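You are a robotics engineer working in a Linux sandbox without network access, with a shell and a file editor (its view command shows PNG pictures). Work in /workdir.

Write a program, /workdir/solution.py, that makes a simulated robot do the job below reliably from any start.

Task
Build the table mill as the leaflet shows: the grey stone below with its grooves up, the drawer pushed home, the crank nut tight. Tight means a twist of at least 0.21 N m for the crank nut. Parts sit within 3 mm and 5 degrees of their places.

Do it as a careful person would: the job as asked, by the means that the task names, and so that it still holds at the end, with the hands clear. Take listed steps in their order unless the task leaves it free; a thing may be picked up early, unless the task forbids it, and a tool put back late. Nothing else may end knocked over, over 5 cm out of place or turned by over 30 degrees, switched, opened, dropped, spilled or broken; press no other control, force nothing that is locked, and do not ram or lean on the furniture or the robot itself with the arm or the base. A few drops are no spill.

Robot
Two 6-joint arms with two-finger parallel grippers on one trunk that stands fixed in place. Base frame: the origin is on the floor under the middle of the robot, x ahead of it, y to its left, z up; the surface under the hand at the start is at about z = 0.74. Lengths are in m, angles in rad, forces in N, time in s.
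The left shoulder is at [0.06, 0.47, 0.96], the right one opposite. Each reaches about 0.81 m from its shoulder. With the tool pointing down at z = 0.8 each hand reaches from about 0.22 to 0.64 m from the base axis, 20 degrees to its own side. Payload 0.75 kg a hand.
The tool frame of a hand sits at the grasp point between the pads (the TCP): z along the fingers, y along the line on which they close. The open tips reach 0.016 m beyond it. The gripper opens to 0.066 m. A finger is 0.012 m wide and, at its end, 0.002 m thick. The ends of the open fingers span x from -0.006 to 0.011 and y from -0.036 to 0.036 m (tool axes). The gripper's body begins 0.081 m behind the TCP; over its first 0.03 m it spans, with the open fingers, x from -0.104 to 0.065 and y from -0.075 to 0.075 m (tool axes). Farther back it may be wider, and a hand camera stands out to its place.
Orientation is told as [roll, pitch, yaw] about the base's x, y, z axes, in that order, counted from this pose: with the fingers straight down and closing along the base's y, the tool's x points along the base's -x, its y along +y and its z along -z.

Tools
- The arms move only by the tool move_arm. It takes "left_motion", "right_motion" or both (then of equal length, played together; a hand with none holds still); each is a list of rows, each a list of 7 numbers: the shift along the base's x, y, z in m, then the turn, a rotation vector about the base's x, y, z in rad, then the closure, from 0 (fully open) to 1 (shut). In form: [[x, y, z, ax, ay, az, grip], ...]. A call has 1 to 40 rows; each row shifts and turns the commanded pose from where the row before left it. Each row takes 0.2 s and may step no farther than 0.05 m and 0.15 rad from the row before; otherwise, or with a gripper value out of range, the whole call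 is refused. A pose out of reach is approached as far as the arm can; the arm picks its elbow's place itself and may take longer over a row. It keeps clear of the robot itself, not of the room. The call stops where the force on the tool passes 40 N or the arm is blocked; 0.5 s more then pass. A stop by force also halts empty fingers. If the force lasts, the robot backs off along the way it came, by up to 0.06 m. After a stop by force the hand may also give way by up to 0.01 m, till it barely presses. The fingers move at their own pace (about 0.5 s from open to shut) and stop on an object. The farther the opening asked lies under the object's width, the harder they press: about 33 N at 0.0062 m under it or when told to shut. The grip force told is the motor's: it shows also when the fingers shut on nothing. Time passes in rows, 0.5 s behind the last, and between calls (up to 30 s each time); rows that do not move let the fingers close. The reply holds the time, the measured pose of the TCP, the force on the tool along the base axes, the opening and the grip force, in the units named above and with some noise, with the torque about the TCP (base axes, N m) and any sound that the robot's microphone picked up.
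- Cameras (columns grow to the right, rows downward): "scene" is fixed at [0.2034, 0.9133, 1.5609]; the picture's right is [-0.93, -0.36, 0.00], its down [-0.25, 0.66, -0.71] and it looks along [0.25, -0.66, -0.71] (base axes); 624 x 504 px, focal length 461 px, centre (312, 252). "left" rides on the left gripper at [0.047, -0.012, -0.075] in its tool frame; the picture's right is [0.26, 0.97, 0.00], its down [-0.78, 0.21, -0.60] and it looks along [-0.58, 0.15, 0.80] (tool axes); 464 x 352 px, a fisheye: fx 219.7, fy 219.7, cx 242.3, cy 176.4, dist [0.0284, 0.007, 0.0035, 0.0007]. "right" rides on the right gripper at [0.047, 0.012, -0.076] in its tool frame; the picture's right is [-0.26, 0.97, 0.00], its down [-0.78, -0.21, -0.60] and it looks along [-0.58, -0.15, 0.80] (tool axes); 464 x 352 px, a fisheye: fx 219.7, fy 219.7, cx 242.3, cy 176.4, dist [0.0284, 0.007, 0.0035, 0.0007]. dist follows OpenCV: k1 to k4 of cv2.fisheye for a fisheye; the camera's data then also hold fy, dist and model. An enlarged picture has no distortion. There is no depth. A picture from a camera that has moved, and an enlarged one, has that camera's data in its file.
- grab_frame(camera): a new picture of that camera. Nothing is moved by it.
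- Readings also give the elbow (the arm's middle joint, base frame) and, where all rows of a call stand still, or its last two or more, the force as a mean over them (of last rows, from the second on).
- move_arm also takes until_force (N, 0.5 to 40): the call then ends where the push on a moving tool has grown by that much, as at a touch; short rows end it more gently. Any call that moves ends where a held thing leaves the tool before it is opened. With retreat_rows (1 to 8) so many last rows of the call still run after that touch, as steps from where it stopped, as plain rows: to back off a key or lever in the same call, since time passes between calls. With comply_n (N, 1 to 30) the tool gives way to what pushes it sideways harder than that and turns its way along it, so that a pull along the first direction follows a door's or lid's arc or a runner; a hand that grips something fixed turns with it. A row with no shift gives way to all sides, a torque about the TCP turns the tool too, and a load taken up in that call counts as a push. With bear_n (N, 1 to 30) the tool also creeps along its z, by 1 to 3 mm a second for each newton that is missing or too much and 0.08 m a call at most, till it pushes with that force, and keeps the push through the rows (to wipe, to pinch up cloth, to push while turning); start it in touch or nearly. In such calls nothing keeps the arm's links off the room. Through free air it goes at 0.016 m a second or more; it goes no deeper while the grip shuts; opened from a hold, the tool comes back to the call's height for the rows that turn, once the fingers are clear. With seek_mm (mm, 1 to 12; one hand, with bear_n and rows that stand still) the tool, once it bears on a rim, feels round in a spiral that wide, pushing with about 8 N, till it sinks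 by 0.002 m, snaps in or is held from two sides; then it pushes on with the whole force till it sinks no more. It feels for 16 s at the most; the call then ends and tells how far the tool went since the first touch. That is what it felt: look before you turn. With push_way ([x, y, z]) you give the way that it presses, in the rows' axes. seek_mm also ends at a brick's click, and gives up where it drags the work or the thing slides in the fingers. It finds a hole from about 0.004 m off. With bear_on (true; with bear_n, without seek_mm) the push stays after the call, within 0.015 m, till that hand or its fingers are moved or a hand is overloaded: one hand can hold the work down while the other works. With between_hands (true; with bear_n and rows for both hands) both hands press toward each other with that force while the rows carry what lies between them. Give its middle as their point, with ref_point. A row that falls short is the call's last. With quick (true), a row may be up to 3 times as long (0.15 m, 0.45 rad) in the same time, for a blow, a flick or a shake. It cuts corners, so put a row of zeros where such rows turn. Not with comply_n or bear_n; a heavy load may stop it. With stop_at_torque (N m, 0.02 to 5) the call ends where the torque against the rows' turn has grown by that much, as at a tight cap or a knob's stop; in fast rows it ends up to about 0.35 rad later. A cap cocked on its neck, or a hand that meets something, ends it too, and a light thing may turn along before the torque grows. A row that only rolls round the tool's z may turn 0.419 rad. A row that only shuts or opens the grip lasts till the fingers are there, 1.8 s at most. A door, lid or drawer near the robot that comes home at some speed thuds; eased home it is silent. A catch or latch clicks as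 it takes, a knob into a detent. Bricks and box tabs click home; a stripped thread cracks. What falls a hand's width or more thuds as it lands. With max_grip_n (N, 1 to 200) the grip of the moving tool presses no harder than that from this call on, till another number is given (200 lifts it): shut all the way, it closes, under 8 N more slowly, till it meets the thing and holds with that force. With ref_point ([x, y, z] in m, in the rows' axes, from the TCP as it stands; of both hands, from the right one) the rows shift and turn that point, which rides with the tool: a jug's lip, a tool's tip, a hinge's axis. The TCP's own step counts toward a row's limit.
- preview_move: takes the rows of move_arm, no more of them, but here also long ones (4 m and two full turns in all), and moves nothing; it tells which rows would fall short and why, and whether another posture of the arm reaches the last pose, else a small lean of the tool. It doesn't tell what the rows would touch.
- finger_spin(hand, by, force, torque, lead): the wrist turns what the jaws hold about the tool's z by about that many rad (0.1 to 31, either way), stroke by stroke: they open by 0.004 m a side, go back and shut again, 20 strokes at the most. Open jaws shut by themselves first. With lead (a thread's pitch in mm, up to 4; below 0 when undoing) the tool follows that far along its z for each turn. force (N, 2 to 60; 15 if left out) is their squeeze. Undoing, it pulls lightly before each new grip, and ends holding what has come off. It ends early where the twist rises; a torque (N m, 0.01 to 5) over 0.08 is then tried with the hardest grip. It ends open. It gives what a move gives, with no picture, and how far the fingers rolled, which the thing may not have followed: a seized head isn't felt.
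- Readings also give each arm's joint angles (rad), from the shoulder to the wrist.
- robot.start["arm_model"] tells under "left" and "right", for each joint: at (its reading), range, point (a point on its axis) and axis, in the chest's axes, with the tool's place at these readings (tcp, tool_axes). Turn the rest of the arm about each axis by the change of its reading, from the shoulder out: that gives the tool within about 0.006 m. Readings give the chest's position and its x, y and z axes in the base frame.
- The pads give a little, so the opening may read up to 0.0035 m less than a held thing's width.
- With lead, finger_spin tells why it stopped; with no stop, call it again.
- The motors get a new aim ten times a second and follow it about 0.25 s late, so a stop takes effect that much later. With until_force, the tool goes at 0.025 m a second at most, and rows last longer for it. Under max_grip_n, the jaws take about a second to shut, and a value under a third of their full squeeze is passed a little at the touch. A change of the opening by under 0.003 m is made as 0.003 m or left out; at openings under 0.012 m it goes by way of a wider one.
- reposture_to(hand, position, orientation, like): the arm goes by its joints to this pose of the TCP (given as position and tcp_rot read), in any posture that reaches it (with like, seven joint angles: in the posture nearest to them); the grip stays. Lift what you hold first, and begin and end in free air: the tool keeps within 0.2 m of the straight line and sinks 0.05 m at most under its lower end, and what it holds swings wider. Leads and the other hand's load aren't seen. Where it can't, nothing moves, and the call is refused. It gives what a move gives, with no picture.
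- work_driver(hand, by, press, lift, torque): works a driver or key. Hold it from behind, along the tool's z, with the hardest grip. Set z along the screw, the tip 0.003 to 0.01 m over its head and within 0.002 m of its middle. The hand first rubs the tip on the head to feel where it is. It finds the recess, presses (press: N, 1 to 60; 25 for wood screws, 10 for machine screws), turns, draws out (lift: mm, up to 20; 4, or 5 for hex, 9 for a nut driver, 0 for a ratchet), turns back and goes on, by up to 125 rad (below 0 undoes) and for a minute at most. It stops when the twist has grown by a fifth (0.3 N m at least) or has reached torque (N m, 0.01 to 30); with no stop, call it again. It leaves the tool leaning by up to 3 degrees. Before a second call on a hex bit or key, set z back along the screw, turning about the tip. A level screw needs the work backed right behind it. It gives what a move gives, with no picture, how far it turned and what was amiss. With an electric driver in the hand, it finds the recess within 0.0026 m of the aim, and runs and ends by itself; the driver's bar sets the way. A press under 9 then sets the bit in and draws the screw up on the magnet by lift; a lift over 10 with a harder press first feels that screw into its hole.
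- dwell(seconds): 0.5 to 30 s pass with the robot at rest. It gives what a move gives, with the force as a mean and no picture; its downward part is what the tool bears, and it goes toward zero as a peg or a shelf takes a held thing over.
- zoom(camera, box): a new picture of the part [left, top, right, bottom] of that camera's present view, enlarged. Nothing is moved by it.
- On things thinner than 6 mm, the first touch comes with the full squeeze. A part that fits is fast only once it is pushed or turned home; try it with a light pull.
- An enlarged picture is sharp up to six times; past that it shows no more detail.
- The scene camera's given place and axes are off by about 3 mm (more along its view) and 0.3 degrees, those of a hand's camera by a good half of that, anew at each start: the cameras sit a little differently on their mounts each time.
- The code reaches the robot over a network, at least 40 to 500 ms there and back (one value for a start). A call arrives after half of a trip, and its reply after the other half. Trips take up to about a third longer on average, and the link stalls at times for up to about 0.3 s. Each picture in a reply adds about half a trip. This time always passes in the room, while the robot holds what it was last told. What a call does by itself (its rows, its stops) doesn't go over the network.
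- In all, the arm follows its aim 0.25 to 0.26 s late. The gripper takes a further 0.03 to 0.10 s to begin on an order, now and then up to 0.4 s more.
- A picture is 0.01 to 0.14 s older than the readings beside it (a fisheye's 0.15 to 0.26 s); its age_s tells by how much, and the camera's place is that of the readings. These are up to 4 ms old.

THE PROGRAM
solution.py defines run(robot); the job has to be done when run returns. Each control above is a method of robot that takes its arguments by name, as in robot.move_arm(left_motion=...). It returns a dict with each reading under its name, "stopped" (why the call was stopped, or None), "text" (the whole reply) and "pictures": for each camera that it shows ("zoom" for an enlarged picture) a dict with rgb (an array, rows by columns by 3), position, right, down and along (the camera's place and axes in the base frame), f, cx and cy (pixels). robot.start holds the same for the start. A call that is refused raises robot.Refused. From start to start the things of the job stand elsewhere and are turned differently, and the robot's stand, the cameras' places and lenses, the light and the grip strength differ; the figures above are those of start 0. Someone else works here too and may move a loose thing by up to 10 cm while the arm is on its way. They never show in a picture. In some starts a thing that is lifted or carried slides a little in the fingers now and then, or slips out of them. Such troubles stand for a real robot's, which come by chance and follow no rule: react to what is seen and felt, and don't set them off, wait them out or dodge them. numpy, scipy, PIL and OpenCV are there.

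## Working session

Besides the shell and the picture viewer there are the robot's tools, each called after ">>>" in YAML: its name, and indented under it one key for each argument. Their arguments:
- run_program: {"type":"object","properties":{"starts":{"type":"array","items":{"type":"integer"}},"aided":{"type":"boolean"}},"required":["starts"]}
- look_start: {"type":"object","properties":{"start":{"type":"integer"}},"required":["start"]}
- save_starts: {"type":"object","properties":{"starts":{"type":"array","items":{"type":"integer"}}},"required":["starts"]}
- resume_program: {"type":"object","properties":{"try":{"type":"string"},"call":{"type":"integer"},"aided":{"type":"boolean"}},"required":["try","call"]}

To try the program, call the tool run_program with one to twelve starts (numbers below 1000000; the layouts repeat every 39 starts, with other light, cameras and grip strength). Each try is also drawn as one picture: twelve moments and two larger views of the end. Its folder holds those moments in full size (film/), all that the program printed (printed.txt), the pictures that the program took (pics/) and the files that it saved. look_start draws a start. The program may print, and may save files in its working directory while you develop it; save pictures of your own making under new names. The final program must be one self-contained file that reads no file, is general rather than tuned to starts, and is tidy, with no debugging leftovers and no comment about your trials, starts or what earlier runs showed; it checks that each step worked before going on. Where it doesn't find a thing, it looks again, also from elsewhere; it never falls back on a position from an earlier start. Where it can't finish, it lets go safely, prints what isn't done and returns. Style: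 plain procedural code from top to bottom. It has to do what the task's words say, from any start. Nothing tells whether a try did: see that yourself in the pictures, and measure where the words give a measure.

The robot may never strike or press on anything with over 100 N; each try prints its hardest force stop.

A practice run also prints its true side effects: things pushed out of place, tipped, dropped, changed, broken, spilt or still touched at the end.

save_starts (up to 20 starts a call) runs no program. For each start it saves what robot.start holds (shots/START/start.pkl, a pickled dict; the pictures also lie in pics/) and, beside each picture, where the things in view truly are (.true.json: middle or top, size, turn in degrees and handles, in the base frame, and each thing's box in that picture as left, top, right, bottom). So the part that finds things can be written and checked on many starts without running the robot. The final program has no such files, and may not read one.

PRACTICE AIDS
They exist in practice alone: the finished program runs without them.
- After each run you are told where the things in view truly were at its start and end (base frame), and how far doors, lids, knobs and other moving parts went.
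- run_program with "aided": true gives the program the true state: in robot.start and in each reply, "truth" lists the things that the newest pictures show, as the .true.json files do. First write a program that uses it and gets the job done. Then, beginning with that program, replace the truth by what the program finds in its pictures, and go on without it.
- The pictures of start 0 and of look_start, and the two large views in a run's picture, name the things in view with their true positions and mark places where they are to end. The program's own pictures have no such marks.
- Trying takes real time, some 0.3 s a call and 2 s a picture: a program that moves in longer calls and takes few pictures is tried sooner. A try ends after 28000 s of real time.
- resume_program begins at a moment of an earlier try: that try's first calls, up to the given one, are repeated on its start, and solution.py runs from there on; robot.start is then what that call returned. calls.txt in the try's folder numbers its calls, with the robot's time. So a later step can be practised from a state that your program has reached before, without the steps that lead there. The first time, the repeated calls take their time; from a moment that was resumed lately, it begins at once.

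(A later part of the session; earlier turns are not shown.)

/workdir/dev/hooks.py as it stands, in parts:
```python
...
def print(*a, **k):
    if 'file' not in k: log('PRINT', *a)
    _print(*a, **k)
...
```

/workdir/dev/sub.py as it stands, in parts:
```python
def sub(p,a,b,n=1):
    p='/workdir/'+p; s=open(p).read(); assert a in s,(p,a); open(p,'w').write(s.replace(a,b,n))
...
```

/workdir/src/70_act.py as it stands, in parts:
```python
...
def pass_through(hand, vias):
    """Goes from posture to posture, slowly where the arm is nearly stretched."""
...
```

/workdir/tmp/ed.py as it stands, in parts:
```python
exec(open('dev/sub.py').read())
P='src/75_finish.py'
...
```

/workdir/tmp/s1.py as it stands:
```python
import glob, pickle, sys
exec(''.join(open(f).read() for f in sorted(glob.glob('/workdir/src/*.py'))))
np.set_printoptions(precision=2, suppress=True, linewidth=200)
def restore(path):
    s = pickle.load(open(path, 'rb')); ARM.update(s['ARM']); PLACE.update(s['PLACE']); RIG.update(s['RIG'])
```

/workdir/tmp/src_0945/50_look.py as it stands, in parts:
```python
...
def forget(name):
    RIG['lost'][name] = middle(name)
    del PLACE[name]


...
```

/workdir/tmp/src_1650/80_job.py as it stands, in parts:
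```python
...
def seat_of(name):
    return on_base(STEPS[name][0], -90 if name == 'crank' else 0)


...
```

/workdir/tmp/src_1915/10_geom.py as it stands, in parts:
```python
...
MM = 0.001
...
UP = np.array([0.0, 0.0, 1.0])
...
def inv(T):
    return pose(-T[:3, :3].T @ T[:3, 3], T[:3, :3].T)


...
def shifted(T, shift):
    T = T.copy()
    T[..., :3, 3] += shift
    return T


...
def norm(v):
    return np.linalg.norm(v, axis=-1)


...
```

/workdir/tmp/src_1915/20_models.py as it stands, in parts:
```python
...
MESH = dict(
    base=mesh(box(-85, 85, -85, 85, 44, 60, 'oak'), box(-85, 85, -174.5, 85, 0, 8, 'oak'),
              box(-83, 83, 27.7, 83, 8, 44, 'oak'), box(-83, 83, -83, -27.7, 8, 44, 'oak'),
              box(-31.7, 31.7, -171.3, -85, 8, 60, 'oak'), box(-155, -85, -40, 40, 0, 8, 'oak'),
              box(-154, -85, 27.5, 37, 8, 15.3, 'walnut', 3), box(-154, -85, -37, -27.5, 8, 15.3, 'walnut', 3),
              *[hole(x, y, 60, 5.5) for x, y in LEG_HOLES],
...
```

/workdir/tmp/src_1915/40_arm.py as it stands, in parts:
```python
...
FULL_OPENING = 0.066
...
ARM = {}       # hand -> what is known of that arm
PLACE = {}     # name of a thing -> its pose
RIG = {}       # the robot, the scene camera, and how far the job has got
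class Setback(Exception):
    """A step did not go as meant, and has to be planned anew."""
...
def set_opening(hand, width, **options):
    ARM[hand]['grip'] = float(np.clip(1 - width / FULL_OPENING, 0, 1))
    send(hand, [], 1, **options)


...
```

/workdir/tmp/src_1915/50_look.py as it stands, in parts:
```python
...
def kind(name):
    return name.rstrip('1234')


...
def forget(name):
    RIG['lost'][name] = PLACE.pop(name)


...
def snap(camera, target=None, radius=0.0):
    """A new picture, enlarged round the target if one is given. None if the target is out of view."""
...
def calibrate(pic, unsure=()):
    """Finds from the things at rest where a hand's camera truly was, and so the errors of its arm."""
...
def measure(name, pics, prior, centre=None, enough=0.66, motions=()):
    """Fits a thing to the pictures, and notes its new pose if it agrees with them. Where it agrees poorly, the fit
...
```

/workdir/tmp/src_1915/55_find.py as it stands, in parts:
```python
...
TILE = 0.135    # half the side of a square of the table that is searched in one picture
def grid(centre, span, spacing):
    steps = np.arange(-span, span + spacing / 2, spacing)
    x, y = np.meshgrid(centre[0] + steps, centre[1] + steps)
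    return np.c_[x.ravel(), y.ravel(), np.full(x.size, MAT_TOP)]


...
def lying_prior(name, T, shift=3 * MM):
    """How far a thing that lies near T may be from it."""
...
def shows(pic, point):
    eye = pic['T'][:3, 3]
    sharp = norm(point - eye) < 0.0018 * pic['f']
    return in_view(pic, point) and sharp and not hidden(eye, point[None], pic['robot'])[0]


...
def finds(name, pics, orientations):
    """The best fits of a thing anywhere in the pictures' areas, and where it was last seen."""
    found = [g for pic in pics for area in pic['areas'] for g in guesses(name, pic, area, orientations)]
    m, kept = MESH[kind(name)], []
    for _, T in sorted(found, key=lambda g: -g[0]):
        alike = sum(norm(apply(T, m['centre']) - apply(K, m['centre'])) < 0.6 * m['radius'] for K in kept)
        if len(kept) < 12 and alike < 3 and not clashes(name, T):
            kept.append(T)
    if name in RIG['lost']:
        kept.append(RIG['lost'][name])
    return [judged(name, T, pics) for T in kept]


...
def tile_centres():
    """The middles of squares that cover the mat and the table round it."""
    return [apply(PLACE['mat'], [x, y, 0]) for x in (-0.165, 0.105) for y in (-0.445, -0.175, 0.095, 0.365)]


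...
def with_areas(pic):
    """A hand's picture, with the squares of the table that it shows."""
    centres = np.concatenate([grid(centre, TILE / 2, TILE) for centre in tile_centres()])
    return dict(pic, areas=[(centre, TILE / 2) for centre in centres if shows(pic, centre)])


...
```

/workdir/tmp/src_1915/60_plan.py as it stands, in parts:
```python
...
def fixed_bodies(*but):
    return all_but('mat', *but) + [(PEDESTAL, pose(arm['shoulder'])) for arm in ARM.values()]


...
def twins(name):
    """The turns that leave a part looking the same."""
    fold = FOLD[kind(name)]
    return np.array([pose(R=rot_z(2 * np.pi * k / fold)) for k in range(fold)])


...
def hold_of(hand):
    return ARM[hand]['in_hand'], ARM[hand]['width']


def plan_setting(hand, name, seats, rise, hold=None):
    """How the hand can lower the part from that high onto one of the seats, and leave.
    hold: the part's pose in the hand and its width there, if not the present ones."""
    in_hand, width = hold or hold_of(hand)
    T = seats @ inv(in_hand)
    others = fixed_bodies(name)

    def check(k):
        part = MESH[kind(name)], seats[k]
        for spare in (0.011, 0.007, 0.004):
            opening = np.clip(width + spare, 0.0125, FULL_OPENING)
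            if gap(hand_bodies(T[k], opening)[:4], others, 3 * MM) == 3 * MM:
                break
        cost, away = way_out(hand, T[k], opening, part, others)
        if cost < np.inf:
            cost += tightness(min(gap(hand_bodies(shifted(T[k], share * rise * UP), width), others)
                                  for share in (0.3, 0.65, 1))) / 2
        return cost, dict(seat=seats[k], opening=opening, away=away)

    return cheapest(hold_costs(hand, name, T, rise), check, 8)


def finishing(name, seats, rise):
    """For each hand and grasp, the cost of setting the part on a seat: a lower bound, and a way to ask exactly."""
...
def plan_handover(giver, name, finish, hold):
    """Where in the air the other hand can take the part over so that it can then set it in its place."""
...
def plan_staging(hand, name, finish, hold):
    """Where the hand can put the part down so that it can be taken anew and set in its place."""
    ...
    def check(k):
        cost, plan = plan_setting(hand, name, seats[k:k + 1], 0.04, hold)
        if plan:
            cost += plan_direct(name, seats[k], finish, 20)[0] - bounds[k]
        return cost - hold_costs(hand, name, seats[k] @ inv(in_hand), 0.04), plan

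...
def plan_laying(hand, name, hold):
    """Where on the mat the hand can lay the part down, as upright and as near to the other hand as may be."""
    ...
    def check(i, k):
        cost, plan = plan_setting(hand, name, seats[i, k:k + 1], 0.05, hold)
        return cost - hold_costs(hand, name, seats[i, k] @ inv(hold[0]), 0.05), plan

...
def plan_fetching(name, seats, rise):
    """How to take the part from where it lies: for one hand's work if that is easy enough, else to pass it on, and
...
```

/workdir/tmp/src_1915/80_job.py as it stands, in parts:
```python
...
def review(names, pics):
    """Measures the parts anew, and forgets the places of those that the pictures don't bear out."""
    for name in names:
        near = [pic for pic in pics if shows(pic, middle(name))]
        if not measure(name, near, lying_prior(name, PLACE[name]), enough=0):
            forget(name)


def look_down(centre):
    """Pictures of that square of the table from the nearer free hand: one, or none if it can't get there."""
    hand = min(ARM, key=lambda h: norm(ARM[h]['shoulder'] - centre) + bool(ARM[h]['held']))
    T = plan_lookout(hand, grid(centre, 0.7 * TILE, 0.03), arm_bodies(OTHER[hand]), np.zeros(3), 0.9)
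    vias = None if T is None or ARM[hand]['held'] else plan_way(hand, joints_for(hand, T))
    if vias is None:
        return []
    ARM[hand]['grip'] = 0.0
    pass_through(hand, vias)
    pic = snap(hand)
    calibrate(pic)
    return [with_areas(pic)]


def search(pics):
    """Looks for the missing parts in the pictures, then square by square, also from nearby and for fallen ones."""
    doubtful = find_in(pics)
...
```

```bash
cd /workdir; export OMP_NUM_THREADS=1 OPENBLAS_NUM_THREADS=1; python3 - <<'E'
exec(open('dev/sub.py').read())
sub('src/55_find.py', '''    """A hand's picture, with the squares of the table that it shows."""
    centres = np.concatenate([grid(centre, TILE / 2, TILE) for centre in tile_centres()])
    return dict(pic, areas=[(centre, TILE / 2) for centre in centres if shows(pic, centre)])
''', '''    """A hand's picture, with the squares of the table of which it shows a part."""
    centres = np.concatenate([grid(centre, TILE / 2, TILE) for centre in tile_centres()])
    return dict(pic, areas=[(centre, TILE / 2) for centre in centres
                            if any(shows(pic, spot) for spot in grid(centre, TILE / 3, TILE / 3))])
''')
sub('src/80_job.py', '''        if not measure(name, near, lying_prior(name, PLACE[name]), enough=0):''', '''        if near and not measure(name, near, lying_prior(name, PLACE[name]), enough=0):''')
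sub('src/80_job.py', '''    """Pictures of that square of the table from the nearer free hand: one, or none if it can't get there."""''', '''    """Pictures of that square of the table from the nearer free hand, past its shut and its open fingers."""''')
sub('src/80_job.py', '''    ARM[hand]['grip'] = 0.0
    pass_through(hand, vias)
    pic = snap(hand)
    calibrate(pic)
    return [with_areas(pic)]
''', '''    pass_through(hand, vias)
    pics = []
    for opening in (0.013, FULL_OPENING):
        set_opening(hand, opening)
        pics.append(snap(hand))
        calibrate(pics[-1])
    return [with_areas(pic) for pic in pics]
''')
sub('src/60_plan.py', '''def plan_setting(hand, name, seats, rise, hold=None):
    """How the hand can lower the part from that high onto one of the seats, and leave.
    hold: the part's pose in the hand and its width there, if not the present ones."""
    in_hand, width = hold or hold_of(hand)
    T = seats @ inv(in_hand)
    others = fixed_bodies(name)

    def check(k):
        part = MESH[kind(name)], seats[k]
''', '''def plan_setting(hand, name, seats, rise, hold=None, hover=0.0):
    """How the hand can lower the part from that high onto one of the seats, or to hover over it, and leave.
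    hold: the part's pose in the hand and its width there, if not the present ones."""
    in_hand, width = hold or hold_of(hand)
    T = shifted(seats, hover * UP) @ inv(in_hand)
    others = fixed_bodies(name)

    def check(k):
        part = MESH[kind(name)], T[k] @ in_hand
''')
sub('src/60_plan.py', "plan_setting(hand, name, seats[k:k + 1], 0.04, hold)", "plan_setting(hand, name, seats[k:k + 1], 0.04, hold, 2 * MM)")
sub('src/60_plan.py', "plan_setting(hand, name, seats[i, k:k + 1], 0.05, hold)", "plan_setting(hand, name, seats[i, k:k + 1], 0.05, hold, 8 * MM)")
E
cat > tmp/s2.py <<'E'
exec(open('/workdir/tmp/s1.py').read())
import time
restore('/workdir/runs/052_start82/dbg/state_1077.pkl')
hand='left'; name='crank'; a=ARM[hand]
seats=seat_of(name)@twins(name)
fin=finishing(name,seats,0.052)
print(plan_handover(hand,name,fin,hold_of(hand))[0], plan_staging(hand,name,fin,hold_of(hand))[0], plan_laying(hand,name,hold_of(hand))[0])
restore('/workdir/runs/052_start82/dbg/state_1060.pkl')
print(PLACE['crank'])
r=plan_fetching(name,seats,0.052); print(r[0], r[1]['hand'], r[1]['G'])
hold=inv(r[1]['G']), r[1]['width']
print(plan_handover(hand,name,fin,hold)[0], plan_staging(hand,name,fin,hold)[0])
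E
python3 tmp/s2.py
```

```text
inf 17.202374636673255 2.9313030946542296
[[ 0.02 -1.    0.    0.29]
 [ 1.    0.02 -0.    0.22]
 [ 0.    0.    1.    0.75]
 [ 0.    0.    0.    1.  ]]
21.49979480116034 left [[ 0.87  0.5   0.   -0.  ]
 [ 0.5  -0.87 -0.   -0.  ]
 [ 0.   -0.   -1.    0.02]
 [ 0.    0.    0.    1.  ]]
inf 15.366458924837302
```

```bash
cd /workdir; sed -n 185,300p runs/052_start110/log.txt | grep -v -E "calibrate|measure (leg|frame|hopper|lid|nut|crank|case|damsel|runner|rynd)" | cut -c1-170; sed -n 340,400p runs/052_start101/log.txt | grep -v -E "calibrate|measure (leg|frame|hopper|lid|nut|crank|damsel)" | cut -c1-170
```

```text
[191 385 86]  all_in_place (2) True
[191 385 89]  plan_fetching (0) spindle 0.9 left tilt 15 camz 0.26 w 9.8 at [4.7 0 62]
[191 385 89]  > take spindle 0.045
[192 398 89]   travel (1) left [-2.1 0.4 -1.5 3.1 1.8 -2.2]
[194 398 89]   measure spindle True score 0.67 l:0.49/32 s:0.72/104 moved [-0.1 0.3 0 2.1 1 0]
[196 403 89]   settle (2) left [2 -1.1 1.6 8.3 -6.3 3.3]
[198 406 89]   slide (2) left left -0.7 [0.5 0.1 0.7 7.6 3.3 8] [1.5 1 2.4]
[199 406 90]   measure spindle True score 0.42 l:0.42/44 moved [0.4 0.7 0 0.2 0.3 0]
[199 406 90]   settle (0) left [-0.1 0.5 -2.5 10.2 2.8 7.7]
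[202 412 90]   slide (3) left left -0.2 [-0.2 1.1 0.3 13 -6.4 10.8] [-5 -1.6 1.7]
[202 412 90]   settle (0) left [-0.2 1.1 0.3 13 -6.4 10.8]
[203 413 90]   set_opening (1) left 0.0 -> 8.6
[206 418 90]   REPLY stopped in row 1 (left hand): the held thing left the tool; the commanded pose is now the measured one ['stopped in row 1 (left hand): the held thing
[206 418 90]   ! Setback the left arm stopped in row 1 (left hand): the held thing left the tool
[206 418 90]  ! Setback the left arm stopped in row 1 (left hand): the held thing left the tool
[206 418 90] PRINT Trying anew: the left arm stopped in row 1 (left hand): the held thing left the tool.
[206 418 90] > take_stock
[207 424 90]  travel (1) left [1.9 -0.8 2.3 -5.8 -2.9 -0.2]
[208 429 90]  travel (1) right [1.3 -0.1 -3.1 -3 1.9 4.2]
[209 429 90]  check_base 0.71/700 [0 0 -0.1]
[219 429 95]  finds spindle False 0.34@[356. 513.] 0.25@[ 256. -385.] 0.22@[355. 517.] 0.22@[248. 429.] 0.21@[247. 355.]
[219 429 95]  finds spindle False 0.34@[356. 513.] 0.25@[ 256. -385.] 0.22@[355. 517.] 0.22@[248. 429.] 0.21@[247. 355.]
[221 447 96]  finds spindle False 0.40@[356. 512.] 0.40@[356. 513.] 0.24@[355. 516.] 0.20@[258. 512.] 0.19@[248. 429.]
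[221 447 98]  finds spindle False 0.40@[356. 512.] 0.40@[356. 513.] 0.24@[355. 516.] 0.20@[258. 512.] 0.19@[248. 429.]
[223 455 99]  finds spindle False 0.27@[355. 516.] 0.22@[248. 355.] 0.16@[244. 107.] 0.12@[274. 243.] 0.12@[290. 175.]
[223 455 101]  finds spindle False 0.27@[355. 516.] 0.22@[248. 355.] 0.16@[244. 107.] 0.12@[274. 243.] 0.12@[290. 175.]
[225 464 103]  finds spindle False 0.16@[355. 512.] 0.11@[561. 633.] 0.06@[576. 626.] 0.05@[555. 430.] 0.05@[551. 634.]
[225 464 106]  finds spindle False 0.16@[355. 512.] 0.11@[561. 633.] 0.06@[576. 626.] 0.05@[555. 430.] 0.05@[551. 634.]
[227 473 107]  finds spindle False 0.10@[531. 178.] 0.09@[561. 166.] 0.08@[556. 183.] 0.08@[355. 511.] 0.07@[507. 221.]
[227 473 110]  finds spindle False 0.10@[531. 178.] 0.09@[561. 166.] 0.08@[556. 183.] 0.08@[355. 511.] 0.07@[507. 221.]
[229 482 111]  finds spindle False 0.27@[254. -42.] 0.22@[245. -79.] 0.21@[245. -84.] 0.19@[ 245. -102.] 0.16@[245. 18.]
[229 482 113]  finds spindle True 0.41@[ 410. -101.] 0.40@[ 410. -100.] 0.38@[410. -66.] 0.38@[410. -65.] 0.38@[ 410. -100.]
[229 482 113]  finds spindle True 0.41@[ 410. -101.] 0.40@[356. 512.] 0.40@[356. 513.] 0.40@[ 410. -100.] 0.38@[410. -66.]
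[229 482 113] > mount spindle
[231 482 113]  all_in_place (2) True
[231 482 114]  plan_fetching (0) spindle inf None
[231 482 114]  ! Setback no hand can get at the spindle
[231 482 114] PRINT Trying anew: no hand can get at the spindle.
[231 482 114] > take_stock
[232 495 114]  travel (1) left [0.2 -1 0.9 -1.7 -5.7 6.2]
[233 499 115]  travel (1) right [-0.6 -0.4 0 2 -0.1 4.5]
[234 499 115]  check_base 0.70/700 [0 0 0]
[244 499 120]  finds spindle False 0.34@[356. 513.] 0.24@[248. 428.] 0.23@[248. 353.] 0.21@[ 255. -385.] 0.17@[ 410. -100.]
[244 499 120]  finds spindle False 0.34@[356. 513.] 0.24@[248. 428.] 0.23@[248. 353.] 0.21@[ 255. -385.] 0.17@[ 410. -100.]
[246 516 121]  finds spindle False 0.37@[ 410. -101.] 0.25@[ 246. -124.] 0.17@[245. 18.] 0.14@[245. -83.] 0.13@[291. 82.]
[246 516 123]  finds spindle False 0.37@[ 410. -101.] 0.37@[ 410. -101.] 0.35@[410. -66.] 0.35@[410. -66.] 0.34@[ 410. -101.]
[248 523 124]  finds spindle False 0.37@[ 410. -100.] 0.27@[ 256. -383.] 0.19@[ 227. -181.] 0.18@[ 407. -382.] 0.16@[ 502. -400.]
[248 523 128]  finds spindle False 0.37@[ 410. -100.] 0.37@[ 410. -100.] 0.35@[ 452. -389.] 0.27@[ 256. -383.] 0.19@[ 227. -181.]
[250 533 129]  finds spindle False 0.29@[ 411. -101.] 0.08@[ 556. -109.] 0.08@[535. -24.] 0.04@[543. -87.] 0.04@[ 656. -102.]
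[250 533 131]  finds spindle False 0.29@[ 411. -101.] 0.29@[ 411. -101.] 0.08@[ 556. -109.] 0.08@[535. -24.] 0.04@[543. -87.]
[252 540 132]  finds spindle False 0.34@[411. -99.] 0.17@[ 602. -203.] 0.16@[ 653. -213.] 0.14@[ 506. -400.] 0.13@[ 565. -361.]
[252 540 134]  finds spindle False 0.34@[411. -99.] 0.34@[411. -99.] 0.29@[ 510. -402.] 0.17@[ 602. -203.] 0.16@[ 653. -213.]
[254 549 136]  finds spindle False 0.25@[248. 353.] 0.23@[257. 245.] 0.21@[257. 335.] 0.20@[258. 371.] 0.16@[272. 323.]
[254 549 138]  finds spindle False 0.25@[248. 353.] 0.23@[257. 245.] 0.21@[257. 335.] 0.20@[258. 371.] 0.16@[272. 323.]
[256 560 139]  finds spindle False 0.04@[603. 131.] 0.04@[606. 231.] 0.01@[655. 374.] 0.01@[567. 367.] 0.01@[612. 358.]
[256 560 142]  finds spindle False 0.22@[551. 146.] 0.14@[498. 191.] 0.04@[603. 131.] 0.04@[606. 231.] 0.01@[655. 374.]
[258 569 143]  finds spindle True 0.40@[356. 513.] 0.37@[356. 513.] 0.37@[356. 513.] 0.18@[248. 432.] 0.17@[248. 428.]
[258 569 143]  finds spindle True 0.40@[356. 513.] 0.37@[356. 513.] 0.37@[356. 513.] 0.18@[248. 432.] 0.17@[248. 428.]
[258 569 143]  finds spindle True 0.40@[356. 513.] 0.37@[ 410. -101.] 0.37@[ 410. -101.] 0.37@[356. 513.] 0.37@[356. 513.]
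[258 569 143] > mount spindle
[260 569 143]  all_in_place (2) True
[260 569 144]  plan_fetching (0) spindle 1.1 left tilt 23 camz 0.38 w 9.8 at [2.9 5 61.4]
[260 569 144]  > take spindle 0.045
[261 576 144]   travel (1) left [1.1 -1 4.6 5.2 -9.1 -0.5]
[263 576 146]   measure spindle True score 0.64 l:0.56/33 s:0.67/103 moved [0 -0.6 -0.7 0.8 1.6 0]
[263 576 146]   settle (0) left [0 0.6 -1.5 4.9 -9.3 -1.6]
[265 582 146]   slide (2) left left -0.2 [-0.1 0.5 0.1 4.8 6.5 -6] [0.2 0.1 2.2]
[266 582 146]   measure spindle True score 0.56 l:0.56/41 moved [0.5 -0.1 0 0.1 0.1 0]
[267 585 146]   settle (1) left [1.2 0 0.5 6.8 -2.5 1.7]
[269 588 146]   slide (2) left left 0.8 [1.1 -0.5 -0.8 5.5 7.7 -4.5] [1.3 0.2 3.3]
[271 591 147]   settle (2) left [-0.8 0.5 -0.4 11 1.3 4]
[272 592 147]   set_opening (1) left 0.0 -> 8.6
[276 599 147]   slide (4) left left -0.3 [-0.9 -1 -0.3 -0.9 -16.6 -4.5] [1.6 0.5 -3.8]
[278 599 147]   measure spindle True score 0.71 l:0.54/53 s:0.81/85 moved [-0.6 1.4 -0.3 -2.1 17.2 -1.9]
[278 599 147]  > set_down left 0.04 0.024 0
[279 608 147]   travel (1) left [-1.4 -0.3 1.4 -1 -1.8 1.7]
[283 613 150]   measure spindle True score 0.65 l:0.48/53 r:0.72/93 s:0.68/64 moved [0.4 0.2 -0.1 -4.2 -14.3 -12.2]
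[332 608 125]   travel (2) left [1.4 3.4 -3.7 -6.1 0.1 1.8]
[334 608 126]   measure case True score 0.77 l:0.72/214 s:0.82/232 moved [0.6 0 -0.2 -2 -1.9 -0.3]
[335 611 126]   settle (1) left [0.5 -1.6 -0.3 -7.7 -2.6 -11.6]
[337 614 126]   slide (2) left left -1.0 [0.6 -1 1.1 -7 -5.8 -16.8] [-1.4 -0.3 1.3]
[338 614 126]   measure case True score 0.79 l:0.79/187 moved [0.1 0.2 0.3 3.9 5.5 1.5]
[338 614 126]   settle (0) left [0.3 0.3 -0.2 -3.6 1.5 -15.8]
[341 619 126]   slide (3) left left 0.1 [-0.2 -0.4 -0.1 -2.9 -2.7 -15.4] [2.5 1.9 1]
[341 619 126]   settle (0) left [-0.2 -0.4 -0.1 -2.9 -2.7 -15.4]
[342 620 126]   set_opening (1) left 0.0 -> 36.7
[347 628 126]   slide (5) left left -0.9 [-0.1 -0.1 -0.9 8.7 -32.9 12.2] [4.5 0 -5.1]
[347 628 126]  > set_down left 0.064 0.008 0
[348 632 127]   REPLY stopped in row 11 (left hand): the held thing left the tool; the commanded pose is now the measured one ['stopped in row 11 (left hand): the held th
[348 632 127]   ! Setback the left arm stopped in row 11 (left hand): the held thing left the tool
[348 632 127]  ! Setback the left arm stopped in row 11 (left hand): the held thing left the tool
[348 632 127] PRINT Trying anew: the left arm stopped in row 11 (left hand): the held thing left the tool.
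[348 632 127] > take_stock
[349 640 127]  travel (1) left [-1.7 -0.4 0.6 4.6 1.3 4.1]
[350 644 127]  travel (1) right [0.1 -1.8 -5.3 -4.4 4.4 -2.9]
[351 644 127]  check_base 0.70/700 [-0.1 0 0.3]
[361 644 133] > mount case
[363 644 133]  all_in_place (2) True
[363 644 133]  plan_fetching (0) case 1.1 left tilt 0 camz -0.0 w 36.8 at [33.3 29.7 78.5]
[363 644 133]  > take case 0.045
[364 666 134]   travel (1) left [1.1 -1.5 1.3 -3.7 1.2 -7.2]
[366 666 134]   measure case True score 0.68 l:0.69/205 s:0.67/194 moved [0 0.1 0.2 -2.5 0.5 -7.9]
[366 666 134]   settle (0) left [0.2 -2.1 -3 -5.4 2.1 -14.8]
[368 670 134]   slide (2) left left 0.1 [0.1 0 -0.1 -5.4 4 -11.1] [1.7 0.1 2.8]
[369 670 134]   measure case True score 0.69 l:0.69/182 moved [0.1 -0.2 0.4 2.1 3.1 5]
[369 670 134]   settle (0) left [-0.3 -0.8 -1.7 -3.2 7.2 -7]
[372 675 134]   slide (3) left left -0.3 [0.6 0.5 0.3 -5.4 8.6 -5.7] [1.3 -0.4 3.2]
[372 675 134]   settle (0) left [0.6 0.5 0.3 -5.4 8.6 -5.7]
[373 676 134]   set_opening (1) left 0.0 -> 36.7
[377 683 134]   slide (4) left left 1.1 [0.5 0.4 1.1 2.4 -42.8 -0.3] [-1.9 -0.1 -6]
[377 683 134]  > set_down left 0.064 0.008 0
[379 695 135]   travel (2) left [-2.5 2.1 -1.9 -17.6 -6.5 4]
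[383 701 138]   measure case True score 0.61 l:0.34/153 r:0.62/300 s:0.76/260 moved [-0.4 -0.7 0 3.7 -8.5 2.8]
[383 701 138]   OFF case [1.6 -2.1 96 14 -17.3] yaw 0.0 left
[384 706 138]   settle (1) left [1 -0.2 0.9 -1.3 0.4 0.1]
[392 719 138]   slide (8) left left 0.5 [-0.3 0.1 -0.5 6.7 13.9 -2.3] [-7.8 4.5 -0.9]
[395 719 139]   measure case True score 0.68 l:0.80/136 r:0.62/300 s:0.68/198 moved [0.8 0.4 0.8 -1.5 5.3 1.3]
[395 719 139]   OFF case [0.8 -0.4 20.7 -13.2 -1.9] yaw 0.2 left
[395 719 139]   settle (0) left [-0.8 0.4 -3.7 7.2 9.6 -3.1]
[398 724 139]   slide (3) left left -1.2 [0.7 -1.9 1.1 6.4 9.6 -8.3] [5 -3.2 -0.3]
```

```bash
cd /workdir; export OMP_NUM_THREADS=1 OPENBLAS_NUM_THREADS=1; python3 - <<'E'
exec(open('dev/sub.py').read())
sub('src/55_find.py', '''    """The best fits of a thing anywhere in the pictures' areas, and where it was last seen."""''', '''    """The best fits of a thing anywhere in the pictures' areas. Far from where it was lost they count for less."""''')
sub('src/55_find.py', '''    if name in RIG['lost']:
        kept.append(RIG['lost'][name])
    return [judged(name, T, pics) for T in kept]
''', '''    if name not in RIG['lost']:
        return [judged(name, T, pics) for T in kept]
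    lost = RIG['lost'][name]
    return [(merit - 0.2 * np.clip(norm((T - lost)[:2, 3]) - 0.12, 0, 0.35), T, name)
            for merit, T, _ in (judged(name, guess, pics) for guess in kept + [lost])]
''')
sub('src/80_job.py', '''                forget(name)
                raise Setback(f'no hand can get at the {kind(name)}')''', '''                del PLACE[name]
                raise Setback(f'no hand can get at the {kind(name)}')''')
E
./build.sh; cat dev/mock.py | head -60; cat tmp/t2.py | head -30
```

```text
exec(open('/workdir/dev/env2.py').read())
NAME={'flour drawer':'drawer','bed stone':'bed','mill spindle':'spindle','iron rynd':'rynd','runner stone':'runner','stone case':'case','brass damsel':'damsel','turned leg':'leg','hopper frame':'frame','mill hopper':'hopper','hopper lid':'lid','crank handle':'crank','crank nut':'nut'}
YAW0={'drawer':90,'frame':90}
class Fake: pass
def load_start(s):
    r=Fake(); r.start=pickle.load(open(f'/workdir/shots/{s}/start.pkl','rb')); PLACE.clear(); connect(r); return r
def true_places(s):
    ts=truth(s); sp=[t for t in ts if t['name']=='mill spindle'][0]['centre']; off=np.r_[sp[0]-.35,sp[1]-.52,0]
    B=pose(np.array([.525,.155,.752])+off)
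    out=dict(base=B,mat=B,rack=B@pose([-.175,-.395,0]),block=B@pose([-.175,.365,0]))
    keep=dict(PLACE); PLACE.update(out)
    for k in range(4): out[f'leg{k+1}']=out['rack']@pose([0,.075-.05*k,0])
    for t in ts:
        n=NAME[t['name']]
        if n=='leg': continue
        m=MESH[n]; R=rot_z((t['yaw']+YAW0.get(n,0))*DEG)
        if t['tilt']>45: R=R@min(rests(n),key=lambda R:abs(np.degrees(np.arccos(R[2,2]))-t['tilt']))
        c=np.r_[t['centre'][:2],.752]+R@(m['mass_centre']-m['centre'])*[1,1,0]
        out[n]=laid(m,R,c[None])[0] if t['tilt'] else pose(np.r_[t['centre'][:2],.752]-R@(m['centre']*[1,1,0]),R)
    PLACE.clear(); PLACE.update(keep)
    return out
def load_state(path):
    s = pickle.load(open(path, 'rb')); ARM.update(s['ARM']); PLACE.clear(); PLACE.update(s['PLACE']); RIG.update(s['RIG'])
def load_pic(path):
    d=json.load(open(path[:-4]+'.json')); d=d.get('camera',d) if isinstance(d.get('camera'),dict) else d
    d['rgb']=np.array(Image.open(path).convert('RGB')); p=picture(d); p['image']=d['rgb']; cam=path.split('_')[-1][:-4]
    if cam in ARM:
        take_reading(cam,p['T']@inv(ARM[cam]['told_mount'])); p['T']=lens_of(cam)['T']; p['robot']=robot_in_view(cam)
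    return p
exec(open('dev/mock.py').read())
def tl(T): return round(np.degrees(np.arccos(-T[2,2])))
only=[a for a in sys.argv[1:] if not a.isdigit()]
for s in [int(a) for a in sys.argv[1:] if a.isdigit()]:
    load_start(s); PLACE.update(true_places(s)); out=[]
    for name,(_,rise,_) in STEPS.items():
        if name not in PLACE: continue
        seat=seat_of(name); seats=seat@twins(name); t=time.time(); rise=rise*MM+.02
        if not only or kind(name) in only:
            cost,tk=plan_fetching(name,seats,rise); txt=f'{name}:{cost:.1f}'
            if tk:
                h=tk['hand']; txt+=f" {h[0]}{tl(PLACE[name]@tk['G'])}"; hold=inv(tk['G']),tk['width']
                c,p=plan_setting(h,name,seats,rise,hold)
                if c>12:
                    c,p=plan_passing(h,name,finishing(name,seats,rise),hold)
                    if p and 'taking' in p: txt+=f" >H{tl(seat@p['taking']['G'])}"
                    elif p: txt+=f" >S{(p['seat'][:2,3]*1e3).round().astype(int)}"
            out.append(txt+(f' ({time.time()-t:.0f}s)' if time.time()-t>4 else ''))
        PLACE[name]=seat if name!='drawer' else seat@pose([.069,0,0])
    if not only or 'strokes' in only:
        t=time.time()
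        try:
            r=plan_strokes(); out.append(f"strokes {r[0][0]} tilt {tl(r[1])} az {np.degrees(heading(r[1][:3,2])):.0f} camz {r[1][2,0]:.2f} ({time.time()-t:.0f}s)")
        except Setback as e: out.append(str(e))
    print(s,' | '.join(out),flush=True)
```

>>> run_program:
  starts: [121,81,86,90,92,104,109,88,91,94,107,111]

```text
start 121: the program ran to its end; ended at 3313 s after 1582 calls; force stops 0; side effects: none; picture: runs/053_start121/film.png
truly, at the start (base frame, m): flour drawer middle [0.306, 0.061, 0.768], turned 105.0 degrees; bed stone middle [0.612, 0.271, 0.764], turned -114.0 degrees; mill spindle middle [0.35, 0.47, 0.784], turned -90.0 degrees; iron rynd middle [0.405, 0.42, 0.759], turned 142.0 degrees; runner stone middle [0.415, 0.285, 0.767], turned -90.0 degrees; stone case middle [0.593, 0.461, 0.789], turned 51.0 degrees; brass damsel middle [0.413, 0.483, 0.779], turned -147.0 degrees; turned leg middle [0.35, -0.215, 0.817], turned -90.0 degrees; turned leg middle [0.35, -0.265, 0.817], turned -90.0 degrees; turned leg middle [0.35, -0.315, 0.817], turned -90.0 degrees; turned leg middle [0.35, -0.365, 0.817], turned -90.0 degrees; hopper frame middle [0.577, -0.344, 0.758], turned 79.0 degrees; mill hopper middle [0.582, -0.147, 0.788], turned -159.0 degrees; hopper lid middle [0.455, -0.125, 0.767], turned -90.0 degrees; crank handle middle [0.286, 0.22, 0.775], turned 89.0 degrees; crank nut middle [0.36, -0.025, 0.761], turned -90.0 degrees
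truly, at the end (base frame, m): flour drawer middle [0.467, 0.103, 0.776], turned -90.0 degrees; runner stone middle [0.526, 0.103, 0.853], turned 15.0 degrees; stone case middle [0.524, 0.104, 0.849], turned 45.0 degrees; brass damsel middle [0.526, 0.104, 0.877], turned 79.0 degrees; turned leg middle [0.593, 0.172, 0.862], turned -93.0 degrees; turned leg middle [0.457, 0.173, 0.862], turned 16.0 degrees; turned leg middle [0.456, 0.037, 0.862], turned -149.0 degrees; hopper frame middle [0.525, 0.105, 0.918], turned -90.0 degrees; mill hopper middle [0.525, 0.105, 0.946], turned -91.0 degrees; hopper lid middle [0.524, 0.104, 0.99], turned -91.0 degrees; crank handle middle [0.524, -0.045, 0.841], turned -92.0 degrees; crank nut middle [0.524, -0.036, 0.841], turned -134.0 degrees
Trying anew: the bed is not where it should be.
The mill is built and its nut is tight.

start 81: the program ran to its end; ended at 2509 s after 1389 calls; force stops 0; side effects: none; picture: runs/053_start81/film.png
truly, at the start (base frame, m): flour drawer middle [0.315, -0.078, 0.768], turned 89.0 degrees; bed stone middle [0.581, 0.32, 0.764], turned -73.0 degrees; mill spindle middle [0.35, 0.52, 0.784], turned -90.0 degrees; iron rynd middle [0.467, 0.449, 0.759], turned 73.0 degrees; runner stone middle [0.415, 0.335, 0.767], turned -90.0 degrees; stone case middle [0.606, 0.496, 0.789], turned 28.0 degrees; brass damsel middle [0.378, 0.481, 0.779], turned -88.0 degrees; turned leg middle [0.35, -0.165, 0.817], turned -90.0 degrees; turned leg middle [0.35, -0.215, 0.817], turned -90.0 degrees; turned leg middle [0.35, -0.265, 0.817], turned -90.0 degrees; turned leg middle [0.35, -0.315, 0.817], turned -90.0 degrees; hopper frame middle [0.588, -0.273, 0.758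], turned 28.0 degrees; mill hopper middle [0.565, -0.105, 0.788], turned -90.0 degrees; hopper lid middle [0.455, -0.075, 0.767], turned -90.0 degrees; crank handle middle [0.312, 0.249, 0.775], turned 111.0 degrees; crank nut middle [0.36, 0.025, 0.761], turned -90.0 degrees
truly, at the end (base frame, m): flour drawer middle [0.467, 0.154, 0.776], turned -90.0 degrees; runner stone middle [0.524, 0.154, 0.853], turned 105.0 degrees; stone case middle [0.525, 0.155, 0.849], turned -1.0 degrees; brass damsel middle [0.524, 0.154, 0.877], turned 107.0 degrees; turned leg middle [0.593, 0.087, 0.862], turned -43.0 degrees; turned leg middle [0.593, 0.223, 0.862], turned -91.0 degrees; turned leg middle [0.457, 0.222, 0.862], turned -134.0 degrees; turned leg middle [0.457, 0.086, 0.862], turned -152.0 degrees; hopper frame middle [0.525, 0.155, 0.918], turned 90.0 degrees; mill hopper middle [0.525, 0.155, 0.946], turned -1.0 degrees; hopper lid middle [0.526, 0.155, 0.99], turned -91.0 degrees; crank handle middle [0.525, 0.007, 0.841], turned -90.0 degrees; crank nut middle [0.525, 0.015, 0.841], turned -77.0 degrees
The mill is built and its nut is tight.

start 86: the program ran to its end; ended at 2806 s after 1641 calls; force stops 0; side effects: none; picture: runs/053_start86/film.png
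truly, at the start (base frame, m): flour drawer middle [0.334, -0.156, 0.768], turned -80.0 degrees; bed stone middle [0.596, 0.303, 0.764], turned -62.0 degrees; mill spindle middle [0.35, 0.47, 0.784], turned -90.0 degrees; iron rynd middle [0.297, 0.441, 0.759], turned -101.0 degrees; runner stone middle [0.444, 0.256, 0.767], turned 0.0 degrees; stone case middle [0.551, 0.482, 0.789], turned 82.0 degrees; brass damsel middle [0.397, 0.522, 0.779], turned 12.0 degrees; turned leg middle [0.35, -0.215, 0.817], turned -90.0 degrees; turned leg middle [0.35, -0.265, 0.817], turned -90.0 degrees; turned leg middle [0.35, -0.315, 0.817], turned -90.0 degrees; turned leg middle [0.35, -0.365, 0.817], turned -90.0 degrees; hopper frame middle [0.561, -0.322, 0.758], turned 84.0 degrees; mill hopper middle [0.598, -0.152, 0.788], turned 167.0 degrees; hopper lid middle [0.455, -0.125, 0.767], turned -90.0 degrees; crank handle middle [0.326, 0.283, 0.775], turned -157.0 degrees; crank nut middle [0.36, -0.025, 0.761], turned -90.0 degrees
truly, at the end (base frame, m): flour drawer middle [0.467, 0.105, 0.776], turned -90.0 degrees; stone case middle [0.525, 0.105, 0.849], turned 135.0 degrees; turned leg middle [0.593, 0.037, 0.862], turned 14.0 degrees; turned leg middle [0.594, 0.173, 0.862], turned -91.0 degrees; turned leg middle [0.457, 0.173, 0.862], turned 14.0 degrees; turned leg middle [0.457, 0.038, 0.862], turned 43.0 degrees; hopper frame middle [0.526, 0.104, 0.918], turned 90.0 degrees; mill hopper middle [0.526, 0.104, 0.946], turned -89.0 degrees; hopper lid middle [0.527, 0.105, 0.99], turned -89.0 degrees; crank handle middle [0.524, -0.043, 0.841], turned -91.0 degrees; crank nut middle [0.524, -0.035, 0.841], turned -133.0 degrees
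The mill is built and its nut is tight.

start 90: the simulator could not run this start; take another

start 92: the simulator could not run this start; take another

start 104: the simulator could not run this start; take another

start 109: the program ran to its end; ended at 2416 s after 1315 calls; force stops 0; side effects: none; picture: runs/053_start109/film.png
truly, at the start (base frame, m): flour drawer middle [0.319, -0.086, 0.768], turned -23.0 degrees; bed stone middle [0.56, 0.335, 0.764], turned -90.0 degrees; mill spindle middle [0.35, 0.52, 0.784], turned -90.0 degrees; iron rynd middle [0.395, 0.498, 0.759], turned -10.0 degrees; runner stone middle [0.407, 0.346, 0.767], turned -10.0 degrees; stone case middle [0.59, 0.552, 0.788], turned -116.0 degrees; brass damsel middle [0.308, 0.256, 0.779], turned -5.0 degrees; turned leg middle [0.35, -0.165, 0.817], turned -90.0 degrees; turned leg middle [0.35, -0.215, 0.817], turned -90.0 degrees; turned leg middle [0.35, -0.265, 0.817], turned -90.0 degrees; turned leg middle [0.35, -0.315, 0.817], turned -90.0 degrees; hopper frame middle [0.536, -0.311, 0.758], turned 169.0 degrees; mill hopper middle [0.591, -0.105, 0.788], turned -24.0 degrees; hopper lid middle [0.455, -0.075, 0.767], turned -90.0 degrees; crank handle middle [0.309, 0.133, 0.775], turned 106.0 degrees; crank nut middle [0.36, 0.025, 0.761], turned -90.0 degrees
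truly, at the end (base frame, m): flour drawer middle [0.467, 0.155, 0.776], turned -90.0 degrees; runner stone middle [0.526, 0.155, 0.853], turned 81.0 degrees; stone case middle [0.525, 0.156, 0.849], turned 179.0 degrees; brass damsel middle [0.526, 0.155, 0.877], turned 97.0 degrees; turned leg middle [0.593, 0.087, 0.862], turned -29.0 degrees; turned leg middle [0.593, 0.224, 0.862], turned -104.0 degrees; turned leg middle [0.457, 0.223, 0.862], turned 17.0 degrees; turned leg middle [0.457, 0.086, 0.862], turned 27.0 degrees; hopper frame middle [0.525, 0.155, 0.918], turned -90.0 degrees; mill hopper middle [0.526, 0.155, 0.946], turned 180.0 degrees; hopper lid middle [0.525, 0.155, 0.99], turned -90.0 degrees; crank handle middle [0.526, 0.007, 0.841], turned -89.0 degrees; crank nut middle [0.525, 0.015, 0.841], turned -73.0 degrees
The mill is built and its nut is tight.

start 88: the simulator could not run this start; take another

start 91: the simulator could not run this start; take another

start 94: the program ran to its end; ended at 2837 s after 1739 calls; force stops 0; side effects: none; picture: runs/053_start94/film.png
truly, at the start (base frame, m): flour drawer middle [0.334, -0.146, 0.768], turned -40.0 degrees; bed stone middle [0.607, 0.3, 0.764], turned -160.0 degrees; mill spindle middle [0.35, 0.47, 0.784], turned -90.0 degrees; iron rynd middle [0.422, 0.386, 0.759], turned -92.0 degrees; runner stone middle [0.415, 0.285, 0.767], turned -90.0 degrees; stone case middle [0.578, 0.47, 0.789], turned 164.0 degrees; brass damsel middle [0.46, 0.453, 0.779], turned 164.0 degrees; turned leg middle [0.35, -0.215, 0.817], turned -90.0 degrees; turned leg middle [0.35, -0.265, 0.817], turned -90.0 degrees; turned leg middle [0.35,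 -0.315, 0.817], turned -90.0 degrees; turned leg middle [0.35, -0.365, 0.817], turned -90.0 degrees; hopper frame middle [0.582, -0.386, 0.758], turned -92.0 degrees; mill hopper middle [0.608, -0.195, 0.788], turned 138.0 degrees; hopper lid middle [0.455, -0.125, 0.767], turned -90.0 degrees; crank handle middle [0.297, 0.17, 0.775], turned 55.0 degrees; crank nut middle [0.36, -0.025, 0.761], turned -90.0 degrees
truly, at the end (base frame, m): flour drawer middle [0.467, 0.107, 0.776], turned -90.0 degrees; runner stone middle [0.525, 0.106, 0.853], turned -1.0 degrees; stone case middle [0.524, 0.107, 0.849], turned 90.0 degrees; brass damsel middle [0.524, 0.106, 0.877], turned 44.0 degrees; turned leg middle [0.592, 0.037, 0.862], turned 14.0 degrees; turned leg middle [0.593, 0.173, 0.862], turned -91.0 degrees; turned leg middle [0.457, 0.174, 0.862], turned 14.0 degrees; turned leg middle [0.456, 0.038, 0.862], turned -152.0 degrees; hopper frame middle [0.525, 0.105, 0.918], turned 89.0 degrees; mill hopper middle [0.525, 0.106, 0.946], turned -180.0 degrees; hopper lid middle [0.525, 0.106, 0.99], turned -89.0 degrees; crank handle middle [0.523, -0.043, 0.841], turned -91.0 degrees; crank nut middle [0.524, -0.034, 0.841], turned -130.0 degrees
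Trying anew: the left arm stopped in row 9 (left hand): the held thing left the tool.
The mill is built and its nut is tight.

start 107: the program ran to its end; ended at 2872 s after 1616 calls; force stops 0; side effects: none; picture: runs/053_start107/film.png
truly, at the start (base frame, m): flour drawer middle [0.339, 0.035, 0.768], turned -65.0 degrees; bed stone middle [0.622, 0.318, 0.764], turned -157.0 degrees; mill spindle middle [0.4, 0.47, 0.784], turned -90.0 degrees; iron rynd middle [0.373, 0.197, 0.759], turned -85.0 degrees; runner stone middle [0.465, 0.285, 0.767], turned -90.0 degrees; stone case middle [0.579, 0.485, 0.789], turned 77.0 degrees; brass damsel middle [0.404, 0.512, 0.779], turned 114.0 degrees; turned leg middle [0.4, -0.215, 0.817], turned -90.0 degrees; turned leg middle [0.4, -0.265, 0.817], turned -90.0 degrees; turned leg middle [0.4, -0.315, 0.817], turned -90.0 degrees; turned leg middle [0.4, -0.365, 0.817], turned -90.0 degrees; hopper frame middle [0.542, -0.374, 0.758], turned 13.0 degrees; mill hopper middle [0.615, -0.155, 0.788], turned -90.0 degrees; hopper lid middle [0.505, -0.125, 0.767], turned -90.0 degrees; crank handle middle [0.342, 0.294, 0.775], turned 108.0 degrees; crank nut middle [0.41, -0.025, 0.761], turned -90.0 degrees
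truly, at the end (base frame, m): flour drawer middle [0.517, 0.105, 0.776], turned -90.0 degrees; runner stone middle [0.576, 0.104, 0.853], turned 179.0 degrees; stone case middle [0.576, 0.104, 0.849], turned -1.0 degrees; brass damsel middle [0.576, 0.104, 0.877], turned 158.0 degrees; turned leg middle [0.643, 0.036, 0.862], turned 1.0 degrees; turned leg middle [0.644, 0.171, 0.862], turned -97.0 degrees; turned leg middle [0.508, 0.172, 0.862], turned 11.0 degrees; turned leg middle [0.507, 0.037, 0.862], turned -156.0 degrees; hopper frame middle [0.576, 0.104, 0.918], turned 90.0 degrees; mill hopper middle [0.577, 0.104, 0.946], turned 0.0 degrees; hopper lid middle [0.577, 0.104, 0.99], turned -1.0 degrees; crank handle middle [0.575, -0.045, 0.841], turned -91.0 degrees
The mill is built and its nut is tight.

start 111: the simulator could not run this start; take another
```

```bash
cd /workdir; ls -d runs/053*; for s in 90 92 104 88 91 111; do echo "== $s"; ls runs/053_start$s 2>/dev/null | tr '\n' ' '; tail -2 runs/053_start$s/log.txt 2>/dev/null | cut -c1-200; done; grep END runs/05[23]*/log.txt; free -m; df -h /workdir /tmp | cat; du -sh runs
```

```text
runs/053_start104
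runs/053_start107
runs/053_start109
runs/053_start111
runs/053_start121
runs/053_start81
runs/053_start86
runs/053_start88
runs/053_start90
runs/053_start91
runs/053_start92
runs/053_start94
== 90
dbg joints.txt log.txt pics printed.txt solution.py [79 172 48]   slide (2) left left -0.7 [-0.6 0.1 -0.8 -17.9 -18.7 -16.4] [5.6 -6.4 -3]
[80 172 48]   calibrate left True score 0.58/700 [0 0 -0.2 -0.7 -0.3 -0.3] r [0.1 -0.2 -0.5 -1 0.2 -0.7]
== 92
dbg joints.txt log.txt pics printed.txt solution.py [38 114 48]  calibrate left True score 0.66/500 [-0.1 -0.4 -0.5 1.6 0.1 -0.2] r [0 -0.2 0 3.1 -0.2 -0.1]
[38 114 49]  finds damsel False 0.21@[715. 301.] 0.21@[704. 314.] 0.21@[704. 314.] 0.20@[717. 300.] 0.18@[702. 296.]
== 104
dbg joints.txt log.txt pics printed.txt solution.py [58 136 49]   calibrate right True score 0.72/481 [0 0.7 -0.8 -3 -0.5 -0.3] r [0 0.4 -0.6 -2.3 -0.2 -0.2]
[59 136 49]   calibrate left True score 0.69/347 [0 1.3 0 0.3 0.3 -2] r [0 0.7 0 0.2 0.1 -1.7]
== 88
dbg joints.txt log.txt pics printed.txt solution.py [81 152 54]  > take drawer 0.045
[82 157 90]   travel (1) right [0 -3.2 -3.6 -5.1 0.1 7.3]
== 91
dbg joints.txt log.txt pics printed.txt solution.py [33 104 40]  measure lid True score 0.83 s:0.86/189 s:0.86/224 s:0.85/200 s:0.87/270 moved [-0.1 -0.1 0 1.4 0 0.6]
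[33 104 40]  measure nut True score 0.73 s:0.79/78 s:0.74/70 s:0.75/63 s:0.78/78 moved [0.1 0 0 -2.5 4.4 -18.9]
== 111
dbg joints.txt log.txt pics printed.txt solution.py [42 123 41]   measure drawer True score 0.79 l:0.79/300 moved [-0.6 0.1 0.2 14.3 38.6 1.2]
[43 125 41]   settle (1) left [1.1 1.2 -1.1 0.9 3.9 -1.9]
runs/052_start101/log.txt:[1480 2504 327] END MB 445
runs/052_start105/log.txt:[1635 2770 348] END MB 358
runs/052_start106/log.txt:[1484 2478 325] END MB 469
runs/052_start108/log.txt:[1550 2262 411] END MB 448
runs/052_start110/log.txt:[1484 2750 338] END MB 401
runs/052_start112/log.txt:[1544 2377 323] END MB 385
runs/052_start82/log.txt:[1206 1552 283] END MB 366
runs/052_start87/log.txt:[1460 1943 279] END MB 368
runs/052_start89/log.txt:[1544 2215 302] END MB 363
runs/052_start97/log.txt:[1416 1999 325] END MB 462
runs/053_start107/log.txt:[1616 2872 360] END MB 381
runs/053_start109/log.txt:[1315 2416 297] END MB 367
runs/053_start121/log.txt:[1582 3313 415] END MB 366
runs/053_start81/log.txt:[1389 2509 423] END MB 455
runs/053_start86/log.txt:[1641 2806 358] END MB 372
runs/053_start94/log.txt:[1739 2837 382] END MB 442
               total        used        free      shared  buff/cache   available
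Mem:            3984         400        3343          13         512        3584
Swap:              0           0           0
Filesystem      Size  Used Avail Use% Mounted on
/dev/vda        252G   16G   66G  20% /
/dev/vda        252G   16G   66G  20% /
14G	runs
```

```bash
cd /workdir; dmesg 2>/dev/null | tail -8; for s in 121 81 86 90 92 104 109 88 91 94 107 111; do echo $s $(stat -c '%y' runs/053_start$s/solution.py | cut -c12-19) $(stat -c '%y' runs/053_start$s/log.txt | cut -c12-19) $(cat runs/053_start$s/printed.txt | tail -1 | cut -c1-80); done; for s in 121 81 86 109 94 107; do awk -v s=$s '{split($0,a,/[] []/); if (a[4]-p>15 && NR>1) print s, a[4]-p, substr($0,1,110); p=a[4]}' runs/053_start$s/log.txt; done
```

```text
121 20:40:14 22:20:41 The mill is built and its nut is tight.
81 20:40:37 21:59:00 The mill is built and its nut is tight.
86 20:40:14 22:16:33 The mill is built and its nut is tight.
90 20:40:15 20:45:32
92 20:40:37 20:45:26
104 20:40:33 20:45:32
109 20:40:37 21:52:15 The mill is built and its nut is tight.
88 20:40:15 20:55:24
91 20:41:00 20:45:15
94 20:40:55 22:15:02 The mill is built and its nut is tight.
107 20:40:58 22:07:54 The mill is built and its nut is tight.
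111 20:40:59 20:45:29
121 31 [11 11 31]  finds crank False 0.37@[284. 225.] 0.20@[614. 258.] 0.14@[ 641. -295.] 0.11@[279. 115.] 0.11@[279.
121 37 [58 166 86]   slide (1) left left 0.3 [0.1 -0.9 -0.2 1.5 11.9 -3.4] [0.7 -1.6 2.7]
81 30 [11 11 30]  finds bed False 0.31@[417. 336.] 0.18@[392. 349.] 0.13@[571. 520.] 0.13@[591. 516.] 0.10@[299. -82
81 36 [37 131 86]  set_opening (1) left 13.0 -> 13.4
86 30 [11 11 30]  finds damsel False 0.34@[400. 521.] 0.22@[ 452. -123.] 0.16@[292. 438.] 0.15@[284. 264.] 0.12@[360
86 40 [60 150 92]   calibrate right True score 0.74/245 [0.3 0 0.3 -0.3 1 -0.5] r [0.1 0 0 -0.1 0.2 -1]
109 31 [11 11 31]  finds bed True 0.49@[554. 332.] 0.37@[403. 348.] 0.19@[528. 263.] 0.16@[606. -72.] 0.13@[625. 610.
109 35 [54 140 79]   slide (6) left left 0.6 [1.5 -0.4 0.6 -24.8 -10.6 -5.9] [-2.3 3.8 -1.5]
94 31 [12 16 31]  finds damsel True 0.45@[454. 447.] 0.24@[ 432. -146.] 0.13@[ 318. -189.] 0.12@[ 486. -469.] 0.09@[
94 40 [40 127 83]   calibrate right True score 0.70/348 [-0.8 -0.4 -0.5 2.6 1.4 -0.2] r [-0.2 -0.1 -0.1 1.4 0.6 -0.2
107 30 [11 11 30]  finds bed True 0.47@[613. 320.] 0.37@[456. 283.] 0.17@[454. 301.] 0.13@[490. -96.] 0.09@[ 614. -23
107 37 [44 117 78]   set_opening (1) left 0.0 -> 2.9
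```

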